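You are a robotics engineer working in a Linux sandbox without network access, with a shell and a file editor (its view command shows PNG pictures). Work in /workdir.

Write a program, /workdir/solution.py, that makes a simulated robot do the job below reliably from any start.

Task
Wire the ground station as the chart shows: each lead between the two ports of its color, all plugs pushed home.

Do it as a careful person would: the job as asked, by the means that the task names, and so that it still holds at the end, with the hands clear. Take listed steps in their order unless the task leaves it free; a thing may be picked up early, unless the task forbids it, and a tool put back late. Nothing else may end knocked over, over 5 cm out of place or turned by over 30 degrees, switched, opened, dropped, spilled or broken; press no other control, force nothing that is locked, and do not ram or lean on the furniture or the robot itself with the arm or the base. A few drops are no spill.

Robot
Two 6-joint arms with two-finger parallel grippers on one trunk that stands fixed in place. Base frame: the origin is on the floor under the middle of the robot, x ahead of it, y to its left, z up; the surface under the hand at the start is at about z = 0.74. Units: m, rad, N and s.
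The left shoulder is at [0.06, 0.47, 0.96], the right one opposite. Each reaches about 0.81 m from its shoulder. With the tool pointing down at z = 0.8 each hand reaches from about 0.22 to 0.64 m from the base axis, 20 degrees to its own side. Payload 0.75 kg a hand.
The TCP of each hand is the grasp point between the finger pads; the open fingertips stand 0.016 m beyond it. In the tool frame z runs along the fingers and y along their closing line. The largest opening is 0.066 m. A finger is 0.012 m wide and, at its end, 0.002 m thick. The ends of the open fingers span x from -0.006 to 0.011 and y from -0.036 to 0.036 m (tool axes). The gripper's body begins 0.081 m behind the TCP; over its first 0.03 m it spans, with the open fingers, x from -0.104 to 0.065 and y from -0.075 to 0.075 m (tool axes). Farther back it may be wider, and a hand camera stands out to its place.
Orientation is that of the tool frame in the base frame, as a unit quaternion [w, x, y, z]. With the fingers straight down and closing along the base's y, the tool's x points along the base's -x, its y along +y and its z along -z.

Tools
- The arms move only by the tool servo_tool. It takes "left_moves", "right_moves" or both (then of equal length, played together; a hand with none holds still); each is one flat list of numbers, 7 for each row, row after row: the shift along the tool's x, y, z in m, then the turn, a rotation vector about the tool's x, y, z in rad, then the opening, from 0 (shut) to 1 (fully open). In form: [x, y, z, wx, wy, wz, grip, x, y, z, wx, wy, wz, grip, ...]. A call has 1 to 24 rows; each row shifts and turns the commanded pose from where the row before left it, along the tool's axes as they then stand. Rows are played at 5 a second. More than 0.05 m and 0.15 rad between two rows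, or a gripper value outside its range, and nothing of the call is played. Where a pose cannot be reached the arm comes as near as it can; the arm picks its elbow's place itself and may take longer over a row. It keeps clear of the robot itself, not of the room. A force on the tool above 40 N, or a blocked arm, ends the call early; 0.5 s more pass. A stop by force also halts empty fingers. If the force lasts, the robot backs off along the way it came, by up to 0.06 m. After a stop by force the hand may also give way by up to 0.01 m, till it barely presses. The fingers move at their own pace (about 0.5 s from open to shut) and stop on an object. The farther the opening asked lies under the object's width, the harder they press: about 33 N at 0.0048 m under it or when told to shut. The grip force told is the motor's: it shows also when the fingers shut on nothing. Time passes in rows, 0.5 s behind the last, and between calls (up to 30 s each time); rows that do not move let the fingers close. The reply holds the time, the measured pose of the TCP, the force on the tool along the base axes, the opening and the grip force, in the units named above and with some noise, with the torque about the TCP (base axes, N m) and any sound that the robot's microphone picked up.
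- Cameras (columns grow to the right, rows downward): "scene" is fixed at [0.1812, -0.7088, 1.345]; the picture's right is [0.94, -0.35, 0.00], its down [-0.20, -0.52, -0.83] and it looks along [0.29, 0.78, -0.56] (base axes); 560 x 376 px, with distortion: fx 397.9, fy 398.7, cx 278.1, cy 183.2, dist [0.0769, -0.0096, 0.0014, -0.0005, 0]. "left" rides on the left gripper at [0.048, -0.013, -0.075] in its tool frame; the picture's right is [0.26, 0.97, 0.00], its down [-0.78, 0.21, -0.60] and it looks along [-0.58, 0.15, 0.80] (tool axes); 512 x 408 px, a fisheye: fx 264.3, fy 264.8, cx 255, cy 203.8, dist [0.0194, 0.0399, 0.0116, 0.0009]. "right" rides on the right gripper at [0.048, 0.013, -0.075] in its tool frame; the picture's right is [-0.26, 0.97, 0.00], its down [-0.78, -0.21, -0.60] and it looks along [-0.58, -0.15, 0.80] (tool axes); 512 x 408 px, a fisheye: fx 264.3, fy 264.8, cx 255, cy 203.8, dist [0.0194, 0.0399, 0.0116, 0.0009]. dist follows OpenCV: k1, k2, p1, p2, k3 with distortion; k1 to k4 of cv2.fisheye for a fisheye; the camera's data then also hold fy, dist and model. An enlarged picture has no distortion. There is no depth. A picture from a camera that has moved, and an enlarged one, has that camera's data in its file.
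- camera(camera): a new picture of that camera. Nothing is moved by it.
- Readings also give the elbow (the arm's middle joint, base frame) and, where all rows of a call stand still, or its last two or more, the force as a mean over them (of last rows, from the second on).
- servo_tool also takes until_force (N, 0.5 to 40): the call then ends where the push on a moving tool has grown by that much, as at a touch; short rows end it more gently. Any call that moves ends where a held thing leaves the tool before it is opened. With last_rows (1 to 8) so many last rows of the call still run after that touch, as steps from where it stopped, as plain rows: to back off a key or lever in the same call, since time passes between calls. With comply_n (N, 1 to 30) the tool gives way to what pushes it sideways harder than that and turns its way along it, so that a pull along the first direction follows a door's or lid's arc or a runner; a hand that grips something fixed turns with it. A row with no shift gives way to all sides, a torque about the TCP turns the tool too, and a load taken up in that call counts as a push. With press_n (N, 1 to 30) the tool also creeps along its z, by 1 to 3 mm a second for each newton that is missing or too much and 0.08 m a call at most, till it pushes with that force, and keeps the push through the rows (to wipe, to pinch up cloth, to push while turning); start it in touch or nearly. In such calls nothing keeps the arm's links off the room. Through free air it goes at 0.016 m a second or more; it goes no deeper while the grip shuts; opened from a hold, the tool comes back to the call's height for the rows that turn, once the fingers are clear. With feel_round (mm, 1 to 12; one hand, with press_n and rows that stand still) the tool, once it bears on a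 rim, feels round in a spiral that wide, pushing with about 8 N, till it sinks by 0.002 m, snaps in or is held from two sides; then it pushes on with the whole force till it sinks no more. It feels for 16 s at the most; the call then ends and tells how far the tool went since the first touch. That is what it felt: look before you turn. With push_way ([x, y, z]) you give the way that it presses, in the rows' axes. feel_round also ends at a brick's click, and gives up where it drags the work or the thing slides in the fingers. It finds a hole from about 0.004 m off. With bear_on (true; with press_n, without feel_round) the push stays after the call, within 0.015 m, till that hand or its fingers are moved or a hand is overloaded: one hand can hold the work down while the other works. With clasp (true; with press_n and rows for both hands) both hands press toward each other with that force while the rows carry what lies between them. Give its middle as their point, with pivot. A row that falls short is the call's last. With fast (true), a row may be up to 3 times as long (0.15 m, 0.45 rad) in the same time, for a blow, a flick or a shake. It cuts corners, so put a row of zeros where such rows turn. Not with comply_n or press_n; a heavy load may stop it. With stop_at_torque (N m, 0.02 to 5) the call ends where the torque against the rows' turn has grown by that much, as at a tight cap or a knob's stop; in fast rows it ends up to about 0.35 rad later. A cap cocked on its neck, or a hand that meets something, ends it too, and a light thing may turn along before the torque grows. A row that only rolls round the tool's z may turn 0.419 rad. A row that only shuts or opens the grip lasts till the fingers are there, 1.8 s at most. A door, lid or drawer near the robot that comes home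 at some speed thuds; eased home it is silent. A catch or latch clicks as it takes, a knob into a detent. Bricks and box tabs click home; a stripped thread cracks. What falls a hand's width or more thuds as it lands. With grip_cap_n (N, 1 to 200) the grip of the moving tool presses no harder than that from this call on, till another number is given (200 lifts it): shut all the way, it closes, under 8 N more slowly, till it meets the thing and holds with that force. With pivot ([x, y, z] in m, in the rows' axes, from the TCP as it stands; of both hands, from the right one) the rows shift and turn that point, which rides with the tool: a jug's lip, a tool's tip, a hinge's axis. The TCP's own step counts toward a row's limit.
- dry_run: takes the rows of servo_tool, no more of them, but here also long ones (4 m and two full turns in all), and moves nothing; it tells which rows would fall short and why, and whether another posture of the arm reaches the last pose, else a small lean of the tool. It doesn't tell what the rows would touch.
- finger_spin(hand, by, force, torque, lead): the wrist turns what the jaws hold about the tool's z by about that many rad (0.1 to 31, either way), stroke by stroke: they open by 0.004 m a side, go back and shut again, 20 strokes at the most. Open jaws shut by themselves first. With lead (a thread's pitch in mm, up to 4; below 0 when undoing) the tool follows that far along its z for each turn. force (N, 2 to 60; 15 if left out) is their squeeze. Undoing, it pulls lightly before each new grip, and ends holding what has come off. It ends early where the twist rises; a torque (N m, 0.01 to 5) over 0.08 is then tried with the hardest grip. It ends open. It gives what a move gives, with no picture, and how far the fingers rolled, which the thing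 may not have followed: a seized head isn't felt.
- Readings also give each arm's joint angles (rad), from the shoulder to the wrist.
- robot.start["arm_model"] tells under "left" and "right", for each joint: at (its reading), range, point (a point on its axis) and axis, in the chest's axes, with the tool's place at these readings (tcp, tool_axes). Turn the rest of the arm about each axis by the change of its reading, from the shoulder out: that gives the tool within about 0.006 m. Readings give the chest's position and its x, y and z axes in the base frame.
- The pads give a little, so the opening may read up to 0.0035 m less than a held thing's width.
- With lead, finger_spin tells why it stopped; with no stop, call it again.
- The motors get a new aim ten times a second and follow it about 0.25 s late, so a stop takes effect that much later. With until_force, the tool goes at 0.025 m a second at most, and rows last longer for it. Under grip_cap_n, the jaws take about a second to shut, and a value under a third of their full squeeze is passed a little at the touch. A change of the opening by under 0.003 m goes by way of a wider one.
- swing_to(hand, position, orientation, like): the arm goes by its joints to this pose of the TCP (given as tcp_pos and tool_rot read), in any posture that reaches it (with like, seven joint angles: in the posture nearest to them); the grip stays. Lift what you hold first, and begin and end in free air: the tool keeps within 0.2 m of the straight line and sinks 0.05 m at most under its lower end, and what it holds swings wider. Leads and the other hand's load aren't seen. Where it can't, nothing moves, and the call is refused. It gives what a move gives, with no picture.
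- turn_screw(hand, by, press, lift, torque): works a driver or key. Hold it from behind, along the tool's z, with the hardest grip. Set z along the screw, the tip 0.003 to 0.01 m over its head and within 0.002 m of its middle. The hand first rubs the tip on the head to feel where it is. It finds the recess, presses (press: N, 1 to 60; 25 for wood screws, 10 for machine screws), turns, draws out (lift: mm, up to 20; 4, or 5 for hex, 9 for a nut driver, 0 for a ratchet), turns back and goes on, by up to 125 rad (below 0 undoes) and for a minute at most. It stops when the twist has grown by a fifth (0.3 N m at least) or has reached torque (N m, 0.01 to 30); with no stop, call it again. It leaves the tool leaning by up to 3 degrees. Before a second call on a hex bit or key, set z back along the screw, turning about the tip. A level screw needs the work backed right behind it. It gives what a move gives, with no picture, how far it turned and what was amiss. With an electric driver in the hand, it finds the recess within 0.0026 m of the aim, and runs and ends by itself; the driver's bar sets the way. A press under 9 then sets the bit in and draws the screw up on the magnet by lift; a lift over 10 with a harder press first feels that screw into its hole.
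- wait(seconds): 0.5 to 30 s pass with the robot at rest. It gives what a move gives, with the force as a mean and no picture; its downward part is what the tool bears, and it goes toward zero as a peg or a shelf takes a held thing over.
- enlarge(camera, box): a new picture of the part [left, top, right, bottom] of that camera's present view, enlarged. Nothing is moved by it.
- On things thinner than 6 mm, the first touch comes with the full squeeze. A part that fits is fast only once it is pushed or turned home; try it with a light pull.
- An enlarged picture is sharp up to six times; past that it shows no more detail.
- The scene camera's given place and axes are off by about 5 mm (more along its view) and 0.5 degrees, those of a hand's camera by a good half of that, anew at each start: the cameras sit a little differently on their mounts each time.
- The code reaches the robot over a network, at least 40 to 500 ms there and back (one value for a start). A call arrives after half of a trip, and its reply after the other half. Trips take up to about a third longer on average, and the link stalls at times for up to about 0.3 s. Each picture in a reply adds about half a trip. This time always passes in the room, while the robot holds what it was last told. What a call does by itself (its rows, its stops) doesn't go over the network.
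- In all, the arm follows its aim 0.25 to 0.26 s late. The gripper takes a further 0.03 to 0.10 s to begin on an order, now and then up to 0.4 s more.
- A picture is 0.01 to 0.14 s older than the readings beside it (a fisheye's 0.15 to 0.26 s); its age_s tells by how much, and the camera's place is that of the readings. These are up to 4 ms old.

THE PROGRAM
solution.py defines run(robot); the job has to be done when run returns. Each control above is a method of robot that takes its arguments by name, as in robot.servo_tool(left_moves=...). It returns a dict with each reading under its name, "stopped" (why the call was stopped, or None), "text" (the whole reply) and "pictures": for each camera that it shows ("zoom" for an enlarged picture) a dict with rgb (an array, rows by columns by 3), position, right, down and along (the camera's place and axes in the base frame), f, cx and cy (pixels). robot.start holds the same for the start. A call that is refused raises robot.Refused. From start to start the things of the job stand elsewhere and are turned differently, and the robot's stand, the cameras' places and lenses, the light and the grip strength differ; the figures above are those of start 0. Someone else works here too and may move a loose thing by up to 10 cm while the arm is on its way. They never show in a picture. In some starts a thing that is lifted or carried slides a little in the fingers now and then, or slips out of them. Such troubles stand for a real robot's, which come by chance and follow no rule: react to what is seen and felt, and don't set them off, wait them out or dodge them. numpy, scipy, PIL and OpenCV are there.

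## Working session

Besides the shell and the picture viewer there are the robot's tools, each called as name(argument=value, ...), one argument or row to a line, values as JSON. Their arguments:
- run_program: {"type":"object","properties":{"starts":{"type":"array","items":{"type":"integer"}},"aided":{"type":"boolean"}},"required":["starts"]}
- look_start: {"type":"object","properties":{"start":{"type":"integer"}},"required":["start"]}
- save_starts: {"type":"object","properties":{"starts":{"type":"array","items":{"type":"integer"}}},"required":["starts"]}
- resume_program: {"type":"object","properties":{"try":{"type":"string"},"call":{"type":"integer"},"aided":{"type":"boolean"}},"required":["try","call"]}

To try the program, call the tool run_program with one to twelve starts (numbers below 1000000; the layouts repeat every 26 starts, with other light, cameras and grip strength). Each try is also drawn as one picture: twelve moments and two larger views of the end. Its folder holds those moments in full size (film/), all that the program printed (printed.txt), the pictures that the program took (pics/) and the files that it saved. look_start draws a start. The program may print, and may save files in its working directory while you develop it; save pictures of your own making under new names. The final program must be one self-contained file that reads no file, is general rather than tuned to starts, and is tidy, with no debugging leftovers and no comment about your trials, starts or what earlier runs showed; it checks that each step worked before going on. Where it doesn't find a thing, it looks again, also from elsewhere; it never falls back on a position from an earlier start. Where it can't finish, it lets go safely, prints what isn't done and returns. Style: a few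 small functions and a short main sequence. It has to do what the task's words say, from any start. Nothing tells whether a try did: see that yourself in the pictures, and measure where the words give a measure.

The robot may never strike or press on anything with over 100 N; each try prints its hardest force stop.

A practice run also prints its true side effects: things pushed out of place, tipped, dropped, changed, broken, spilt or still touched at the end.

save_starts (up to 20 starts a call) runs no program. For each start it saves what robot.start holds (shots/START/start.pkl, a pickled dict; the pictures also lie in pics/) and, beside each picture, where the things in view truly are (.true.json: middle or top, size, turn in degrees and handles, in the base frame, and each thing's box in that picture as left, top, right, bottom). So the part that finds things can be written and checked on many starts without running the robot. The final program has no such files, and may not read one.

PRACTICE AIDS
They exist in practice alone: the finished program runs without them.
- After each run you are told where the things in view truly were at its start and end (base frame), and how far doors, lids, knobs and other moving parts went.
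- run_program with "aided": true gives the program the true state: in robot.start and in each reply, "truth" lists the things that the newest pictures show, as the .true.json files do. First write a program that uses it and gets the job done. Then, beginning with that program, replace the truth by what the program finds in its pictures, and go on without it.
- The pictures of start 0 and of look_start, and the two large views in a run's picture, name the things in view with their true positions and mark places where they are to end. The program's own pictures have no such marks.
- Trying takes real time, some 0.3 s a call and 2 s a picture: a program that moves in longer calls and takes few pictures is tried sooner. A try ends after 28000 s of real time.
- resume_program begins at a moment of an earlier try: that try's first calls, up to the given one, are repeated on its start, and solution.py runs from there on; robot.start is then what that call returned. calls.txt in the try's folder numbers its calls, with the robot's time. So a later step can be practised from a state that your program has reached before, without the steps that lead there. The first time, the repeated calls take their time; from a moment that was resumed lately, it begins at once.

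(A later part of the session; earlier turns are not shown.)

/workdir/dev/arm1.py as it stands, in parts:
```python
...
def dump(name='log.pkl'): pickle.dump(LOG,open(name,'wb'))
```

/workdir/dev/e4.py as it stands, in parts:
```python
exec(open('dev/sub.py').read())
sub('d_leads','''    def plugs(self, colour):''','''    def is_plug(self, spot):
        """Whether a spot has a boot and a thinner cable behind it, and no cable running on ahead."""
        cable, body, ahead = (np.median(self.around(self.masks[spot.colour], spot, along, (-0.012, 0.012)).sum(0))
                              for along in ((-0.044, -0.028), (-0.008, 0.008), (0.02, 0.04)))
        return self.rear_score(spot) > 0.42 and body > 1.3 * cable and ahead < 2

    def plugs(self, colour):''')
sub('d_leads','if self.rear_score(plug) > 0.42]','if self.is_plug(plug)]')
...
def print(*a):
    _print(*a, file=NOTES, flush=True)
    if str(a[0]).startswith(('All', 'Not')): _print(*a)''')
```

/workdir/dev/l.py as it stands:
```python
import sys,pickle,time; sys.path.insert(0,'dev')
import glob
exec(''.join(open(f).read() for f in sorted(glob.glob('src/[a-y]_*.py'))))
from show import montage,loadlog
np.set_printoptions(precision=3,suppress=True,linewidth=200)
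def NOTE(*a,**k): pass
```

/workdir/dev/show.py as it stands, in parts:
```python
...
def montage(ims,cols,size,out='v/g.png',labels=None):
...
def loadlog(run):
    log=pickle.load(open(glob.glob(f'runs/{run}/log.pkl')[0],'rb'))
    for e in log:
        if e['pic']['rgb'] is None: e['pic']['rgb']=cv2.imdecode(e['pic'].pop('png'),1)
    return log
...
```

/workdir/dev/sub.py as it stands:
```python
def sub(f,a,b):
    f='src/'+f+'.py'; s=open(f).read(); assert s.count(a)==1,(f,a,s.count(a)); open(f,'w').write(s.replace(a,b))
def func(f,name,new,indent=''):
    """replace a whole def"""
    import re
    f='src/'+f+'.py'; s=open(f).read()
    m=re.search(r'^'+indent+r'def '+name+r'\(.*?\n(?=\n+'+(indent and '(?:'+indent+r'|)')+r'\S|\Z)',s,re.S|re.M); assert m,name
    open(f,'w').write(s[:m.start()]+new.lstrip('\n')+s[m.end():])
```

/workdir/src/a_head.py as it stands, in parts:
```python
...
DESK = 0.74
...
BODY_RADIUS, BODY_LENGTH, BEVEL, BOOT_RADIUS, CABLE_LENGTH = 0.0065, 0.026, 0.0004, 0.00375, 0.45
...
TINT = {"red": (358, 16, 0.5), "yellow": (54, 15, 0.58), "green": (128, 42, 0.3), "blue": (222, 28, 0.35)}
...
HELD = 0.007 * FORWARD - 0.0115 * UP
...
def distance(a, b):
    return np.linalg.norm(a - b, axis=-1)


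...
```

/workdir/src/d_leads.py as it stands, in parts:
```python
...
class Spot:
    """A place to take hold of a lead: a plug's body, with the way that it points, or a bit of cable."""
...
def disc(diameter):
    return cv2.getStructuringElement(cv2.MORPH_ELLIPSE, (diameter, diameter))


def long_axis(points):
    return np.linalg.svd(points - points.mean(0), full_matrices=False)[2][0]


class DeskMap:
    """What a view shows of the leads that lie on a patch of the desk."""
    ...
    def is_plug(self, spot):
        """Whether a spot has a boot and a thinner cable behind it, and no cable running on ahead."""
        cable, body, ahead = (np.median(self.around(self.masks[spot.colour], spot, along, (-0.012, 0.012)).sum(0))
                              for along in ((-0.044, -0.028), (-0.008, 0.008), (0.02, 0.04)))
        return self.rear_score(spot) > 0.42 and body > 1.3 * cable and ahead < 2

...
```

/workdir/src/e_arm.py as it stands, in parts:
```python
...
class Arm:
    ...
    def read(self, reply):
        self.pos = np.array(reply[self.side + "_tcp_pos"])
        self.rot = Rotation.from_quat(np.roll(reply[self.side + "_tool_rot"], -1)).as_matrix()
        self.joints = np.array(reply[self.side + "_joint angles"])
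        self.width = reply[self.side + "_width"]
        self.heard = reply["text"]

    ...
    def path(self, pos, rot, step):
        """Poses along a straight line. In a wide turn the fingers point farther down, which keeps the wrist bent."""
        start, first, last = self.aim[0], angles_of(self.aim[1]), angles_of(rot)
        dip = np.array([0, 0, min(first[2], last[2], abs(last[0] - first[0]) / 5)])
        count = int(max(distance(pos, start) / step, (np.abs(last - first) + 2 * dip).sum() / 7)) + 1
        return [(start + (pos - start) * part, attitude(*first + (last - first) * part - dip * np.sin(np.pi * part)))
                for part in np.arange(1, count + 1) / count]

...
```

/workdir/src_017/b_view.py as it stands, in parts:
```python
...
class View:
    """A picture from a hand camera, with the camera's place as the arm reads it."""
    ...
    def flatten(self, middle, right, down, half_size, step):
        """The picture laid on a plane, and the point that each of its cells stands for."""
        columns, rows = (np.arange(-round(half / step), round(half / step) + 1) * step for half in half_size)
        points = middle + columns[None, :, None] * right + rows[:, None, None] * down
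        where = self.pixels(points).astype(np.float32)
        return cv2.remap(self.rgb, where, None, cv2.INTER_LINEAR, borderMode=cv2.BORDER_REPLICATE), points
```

View /workdir/v/g.png

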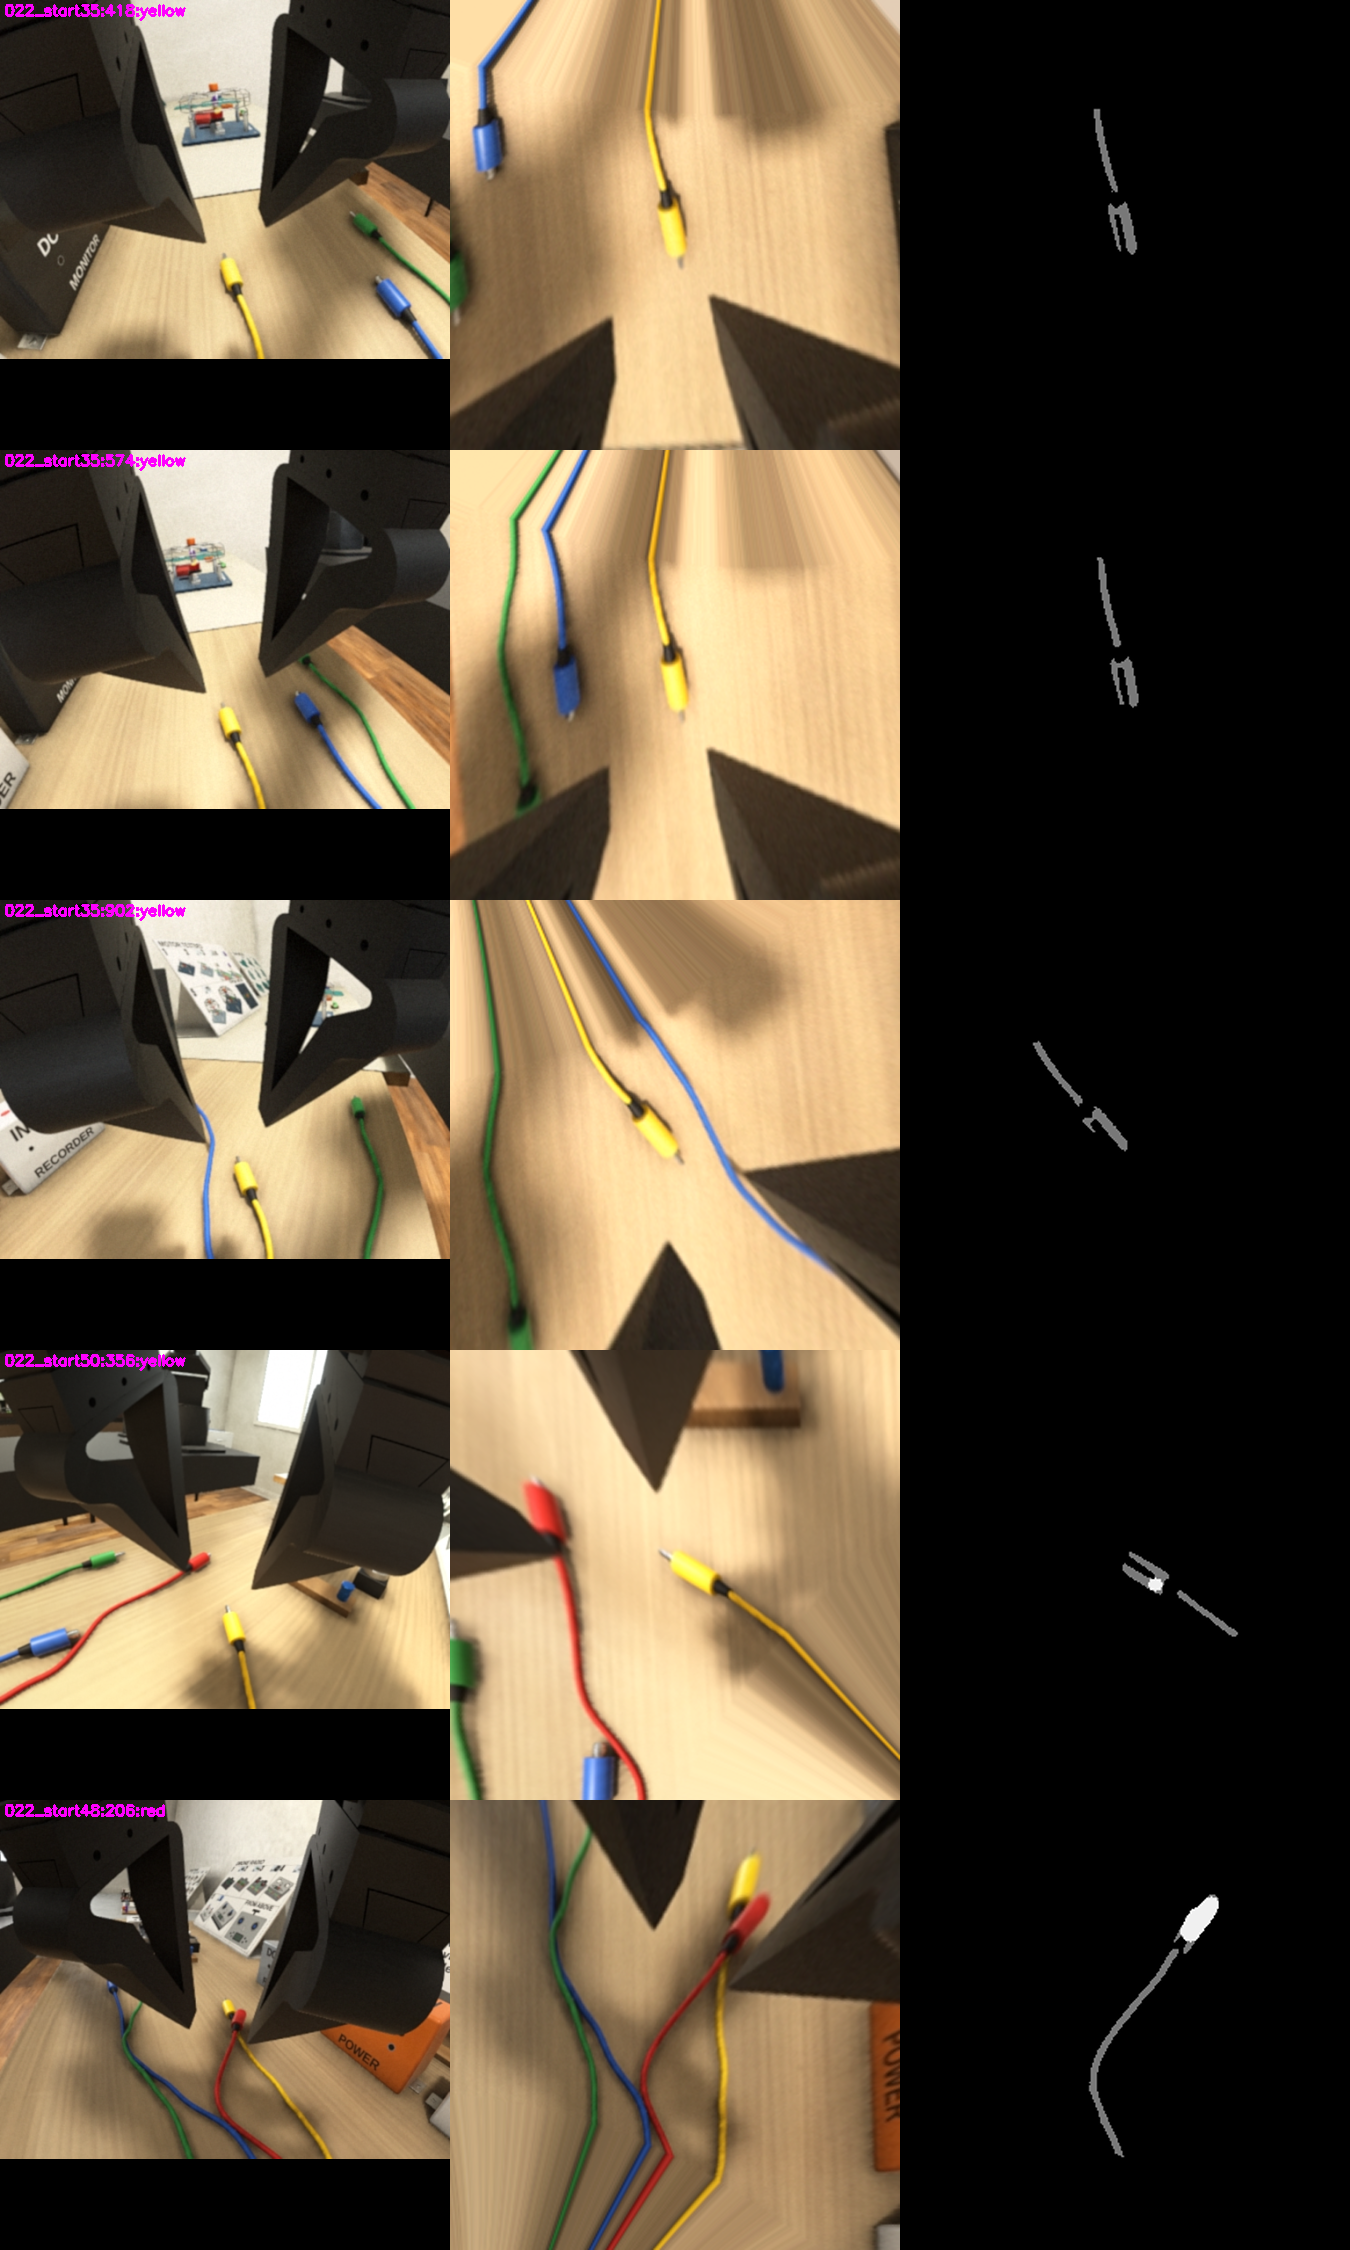

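```bash
cd /workdir; cat > dev/u4.py <<'E'
# detection statistics for variants of the closing size
exec(open('dev/l.py').read())
import sys,glob,os,collections
from multiprocessing import Pool
def plugs(self,colour,k):
    mask = self.masks[colour]
    crossed = cv2.morphologyEx(mask, cv2.MORPH_CLOSE, disc(11)) & cv2.dilate(self.others[colour], disc(5))
    bodies = cv2.morphologyEx(cv2.morphologyEx(mask | crossed, cv2.MORPH_CLOSE, disc(k)), cv2.MORPH_OPEN, disc(9))
    count, labels = cv2.connectedComponents(bodies)
    blobs = [self.points[labels == label] for label in range(1, count)]
    P = [max((Spot(colour, blob.mean(0), way * long_axis(blob), self) for way in (1, -1)), key=self.rear_score) for blob in blobs if 170 < len(blob) < 900]
    return [p for p in P if self.is_plug(p)]
def work(run):
    C=collections.Counter(); F=[]
    for e in loadlog(run):
        if e['tag'] not in('hover','look_over'): continue
        v=View(e['pic'],e['balance'],e['shift'])
        d=DeskMap(v,e['pos']+0.1*e['rot'][:,2]+e['rot']@HELD,(0.14,0.14)) if e['tag']=='hover' else DeskMap(v,np.array([0.36,e['pos'][1]]),(0.21,0.24))
        for c in TINT:
            T=[np.array(t['centre']) for t in e['truth'] or [] if t['name']==c+' plug']
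            for k in (3,5,7,9):
                for p in plugs(d,c,k):
                    near=min(T,key=lambda t:distance(t[:2],p.centre[:2]),default=None)
                    if near is not None and near[2]<0.76 and distance(near[:2],p.centre[:2])<0.05: C[e['tag'],c,k,'true']+=1
                    elif p.centre[0]<0.49: C[e['tag'],c,k,'false']+=1; F.append((run,e['call'],c,k,p.centre))
    return C,F
runs=[os.path.basename(r) for r in sorted(glob.glob('runs/02[12]_*'))]
with Pool(2) as p: R=p.map(work,runs)
C=sum((r[0] for r in R),collections.Counter())
for tag in('hover','look_over'):
    for c in TINT: print(tag,c,[(C[tag,c,k,'true'],C[tag,c,k,'false']) for k in (3,5,7,9)])
pickle.dump(sum((r[1] for r in R),[]),open('v/u4.pkl','wb'))
E
time python3 dev/u4.py; sed -n '/^ 101/,/^ 169/p' runs/022_start37/notes.txt | cut -c1-170;  sed -n '/^1138/,/^1206/p' runs/022_start35/notes.txt | cut -c1-170 | head -12; sed -n '1140,1150p' runs/022_start35/calls.txt | cut -c1-200
```

```text
hover red [(89, 0), (91, 0), (89, 0), (89, 0)]
hover yellow [(86, 1), (91, 1), (96, 1), (97, 1)]
hover green [(106, 0), (106, 0), (106, 0), (107, 0)]
hover blue [(93, 0), (93, 0), (94, 0), (95, 0)]
look_over red [(627, 9), (637, 9), (636, 9), (637, 9)]
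look_over yellow [(493, 0), (511, 0), (533, 0), (542, 1)]
look_over green [(980, 0), (979, 0), (979, 0), (976, 0)]
look_over blue [(798, 0), (809, 0), (809, 0), (809, 0)]
 101 handle colour=yellow at=[0.479 0.322 0.747] port=RECEIVERAV arm=left awkward=False crowded=False
 107   fit q=0.84 tool=[10.6 -0.9 -41.6] yaw_pitch=[25.9 3.0] w=31.00 true=([0.5, 0.323, 0.746], 174.0, 90)
from close by, the yellow plug did not lie to hand
 135 handle colour=yellow at=[0.479 0.322 0.747] port=RECEIVERAV arm=left awkward=False crowded=False
 141   fit q=0.82 tool=[13.2 0.6 -41.3] yaw_pitch=[31.0 4.0] w=31.00 true=([0.5, 0.323, 0.746], 174.0, 90)
from close by, the yellow plug did not lie to hand
 169 handle colour=yellow at=[0.480 0.322 0.747] port=RECEIVERAV arm=left awkward=True crowded=False
1138 handle colour=blue at=[0.255 0.167 0.746] port=POWERB arm=left awkward=False crowded=False
the left arm did not get through: out of reach
1150   fit q=0.91 tool=[16.9 0.4 -40.1] yaw_pitch=[-1.0 1.9] w=25.90 true=([0.517, 0.27, 0.78], 87.0, 89)
1150 seated port=RECEIVERDC off=[1.3 0.1 -0.4]
1155   fit q=0.89 tool=[17.8 -2.3 -39.2] yaw_pitch=[0.9 2.6] w=25.90 true=([0.519, 0.21, 0.78], 91.0, 90)
1155 seated port=RECEIVERAV off=[2.3 0.3 -1.3]
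1160   fit q=0.91 tool=[14.2 -2.7 -41.4] yaw_pitch=[0.6 0.7] w=25.90 true=([0.517, 0.115, 0.78], -89.0, 90)
1160 seated port=POWERA off=[0.3 -1.1 0.5]
1168   fit q=0.87 tool=[14.5 -16.0 -41.2] yaw_pitch=[0.2 1.9] w=25.90 true=([0.519, -0.1, 0.78], 85.0, 89)
1168 seated port=RECORDEROUT off=[2.4 -0.2 -1.2]
1173   fit q=0.91 tool=[12.7 -15.1 -39.3] yaw_pitch=[-2.1 4.3] w=25.90 true=([0.516, -0.21, 0.78], -93.0, 89)
1173 seated port=MONITORDC off=[0.7 -1.4 2.9]
1140 1176.0 s servo_tool
1141 1176.1 s camera
1142 1177.9 s servo_tool
1143 1178.7 s servo_tool
1144 1179.7 s servo_tool
1145 1180.7 s servo_tool
1146 1185.3 s servo_tool
1147 1187.1 s servo_tool
1148 1188.5 s servo_tool
1149 1189.3 s servo_tool
1150 1189.4 s enlarge
real	3m2.839s
user	5m2.681s
sys	0m21.413s
```

```bash
cd /workdir; cat dev/t1.py; cat > dev/u5.py <<'E'
# montage of the desk before each carry of green to RECORDER OUT
exec(open('dev/l.py').read())
import sys,glob,os,re
want=sys.argv[1]; ims=[];labels=[]
for run in sorted(os.path.basename(r) for r in glob.glob('runs/02[012]_*')):
    f=f'runs/{run}/notes.txt' if os.path.exists(f'runs/{run}/notes.txt') else f'runs/{run}/printed.txt'
    H=[l for l in open(f) if ' handle ' in l and want in l and 'awkward=False' in l]
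    if not H: continue
    call=int(H[0].split()[0]); L=[e for e in loadlog(run) if e['tag']=='look_over' and call-26<=e['call']<=call]
    e=L[2] if want=='RECORDEROUT' else L[5]
    v=View(e['pic'],e['balance'],e['shift'])
    rgb,_=v.flatten(np.r_[0.37,e['pos'][1],DESK+BODY_RADIUS],-Y,-X,(0.27,0.18),0.001)
    ims.append((rgb*255).clip(0,255)); labels.append(run[4:]+' '+str(call)+' '+H[0].split()[-3])
montage(ims,4,480,labels=labels)
E
python3 dev/u5.py RECORDEROUT
```

```text
# offline: which arm / slant / tug for each true plug; view poses reachable
exec(open('dev/l.py').read())
import json
class R: pass
def setup(s):
    r=R(); r.start=pickle.load(open(f'shots/{s}/start.pkl','rb')); arms=[Arm(r,x) for x in ('left','right')]
    T={}; off=0
    for c in ('scene','left','right'):
        for t in json.load(open(f'shots/{s}/pics/000_{c}.true.json'))['things']:
            if t['name']=='peg block': off=t['centre'][1]-0.415
            if 'plug' in t['name']: T[(t['name'].split()[0],'L' if t['centre'][1]>0.03 else 'R')]=t
    ports=[]
    for box,y in zip(CHART,(0.24,0.085,-0.07,-0.24)):
        for m,d in zip(CHART[box],(0.03,-0.03)):
            p=Port(box,*m,np.array([0.53,y+off+d,0.78]))
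            for arm in arms:
                rot = plugging_attitude(arm, box, np.array([0.53, y+off, 0.78]))
                if arm.reaches(p.place - BODY_LENGTH / 2 * X - rot @ HELD, rot): p.views[arm]=(p.place,np.eye(3),rot)
            ports.append(p)
    return arms,ports,T,off
if __name__=='__main__':
  for s in range(26):
    arms,ports,T,off=setup(s); row=f'{s:2d} {off:+.2f} '+' '.join(''.join(a.side[0] for a in p.views).ljust(2) for p in ports)+' | '
    for c in ('red','blue','yellow','green'):
        for k in 'LR':
            t=T.get((c,k))
            if not t: row+='   ?   '; continue
            h=np.radians(t['yaw']-90); ax=np.array([np.cos(h),np.sin(h),0]); 
            ax*=np.sign(ax[1])*(1 if k=='L' else -1)
            pl=Spot(c,np.array(t['centre']),ax); port=port_for(pl,ports); a=arm_for(pl,port,ports)
            if a is None: row+=f' {c[0]}{k}:tug'
            else:
                rot=grasp_attitude(a,pl,ports,40); sl=np.degrees(np.arcsin(np.cross(ax,rot@FORWARD)[2])); pos=pl.centre-rot@HELD
                row+=f" {c[0]}{k}:{a.side[0]}{abs(sl)/10:.0f}{' ' if a.reaches(pos-0.1*rot[:,2],rot) else '!' if a.reaches(pos+0.06*Z,rot) else '#'}"
    print(row)
  from r1 import ik
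  for sh in LOOK_SHIFTS:
    for m in (-0.1,0,0.1):
        print(sh,m,[ (lambda d,e:(round(d,2),e.round(1).tolist()))(*ik(1,np.array((x+sh[0],np.clip(m+y+sh[1],-0.02,0.4),DESK+0.23+sh[2])),attitude(0,0,p))) for x,y,p in ((0.29, 0.25, 0), (0.35, 0.27, 15), (0.31, 0.08, 5))])
```

View /workdir/v/g.png

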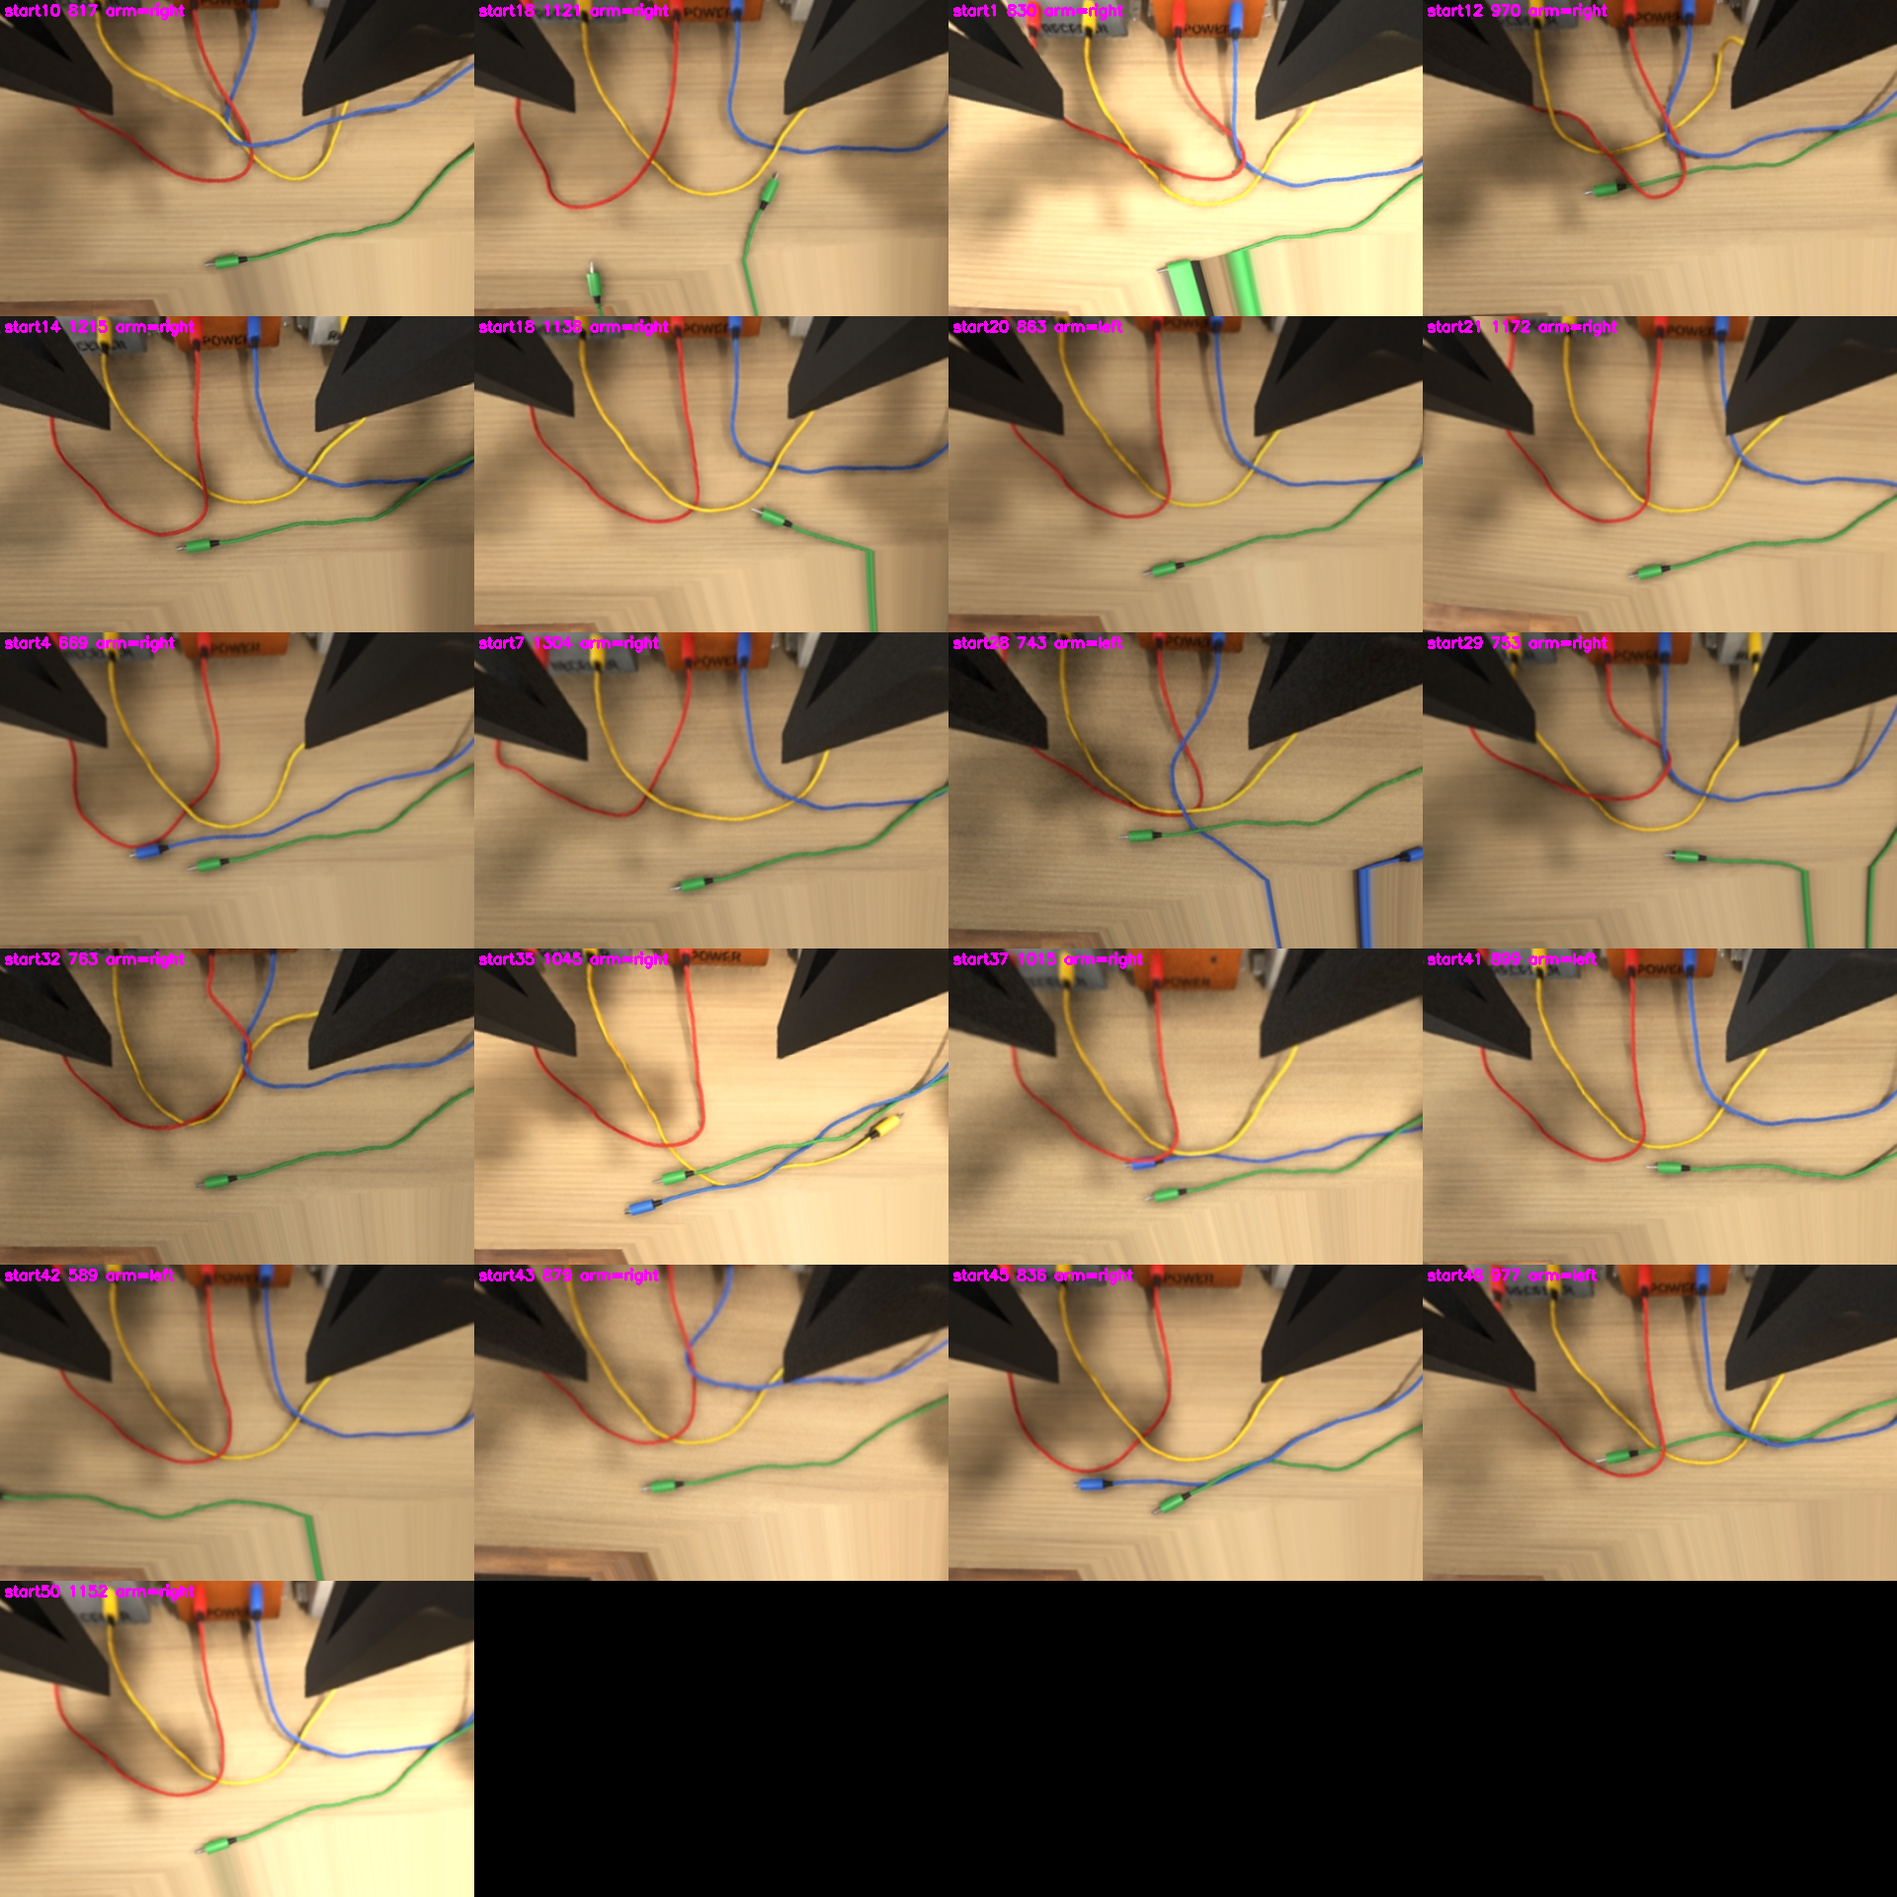

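```bash
cd /workdir; cp -r src src_022; python3 - <<'E'
exec(open('dev/sub.py').read())
sub('d_leads','''    def plugs(self, colour):
        """The plugs of one colour, also where another cable runs across them."""
        mask = self.masks[colour]
        crossed = cv2.morphologyEx(mask, cv2.MORPH_CLOSE, disc(11)) & cv2.dilate(self.others[colour], disc(5))
        bodies = cv2.morphologyEx(cv2.morphologyEx(mask | crossed, cv2.MORPH_CLOSE, disc(3)), cv2.MORPH_OPEN, disc(9))
        count, labels = cv2.connectedComponents(bodies)
''','''    def thick(self, colour):
        """The parts of one colour that are wider than a cable, also where a highlight or another cable runs across them."""
        return cv2.morphologyEx(cv2.morphologyEx(self.masks[colour], cv2.MORPH_CLOSE, disc(9)), cv2.MORPH_OPEN, disc(9))

    def crossings(self, colour, other):
        return self.points[cv2.dilate(self.masks[colour], disc(5)) & self.masks[other] > 0]

    def plugs(self, colour):
        count, labels = cv2.connectedComponents(self.thick(colour))
''')
sub('d_leads','''        mask = self.masks[colour]
        thick = cv2.dilate(cv2.morphologyEx(mask, cv2.MORPH_OPEN, disc(9)), disc(25))
        points = self.points[mask > thick]
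''','''        points = self.points[self.masks[colour] > cv2.dilate(self.thick(colour), disc(25))]
''')
E
sed -i 's/for k in (3,5,7,9)/for k in (9,-9,-11)/g; s/^    mask = self.masks\[colour\]/    mask = self.masks[colour]; plain=k<0; k=abs(k)/; s/mask | crossed, cv2.MORPH_CLOSE/mask if plain else mask | crossed, cv2.MORPH_CLOSE/' dev/u4.py; python3 dev/u4.py
```

```text
hover red [(89, 0), (89, 0), (89, 0)]
hover yellow [(97, 1), (97, 1), (97, 1)]
hover green [(107, 0), (107, 0), (102, 1)]
hover blue [(95, 0), (95, 0), (92, 0)]
look_over red [(637, 9), (637, 9), (637, 9)]
look_over yellow [(542, 1), (539, 1), (544, 1)]
look_over green [(976, 0), (976, 0), (977, 0)]
look_over blue [(809, 0), (809, 0), (810, 0)]
```

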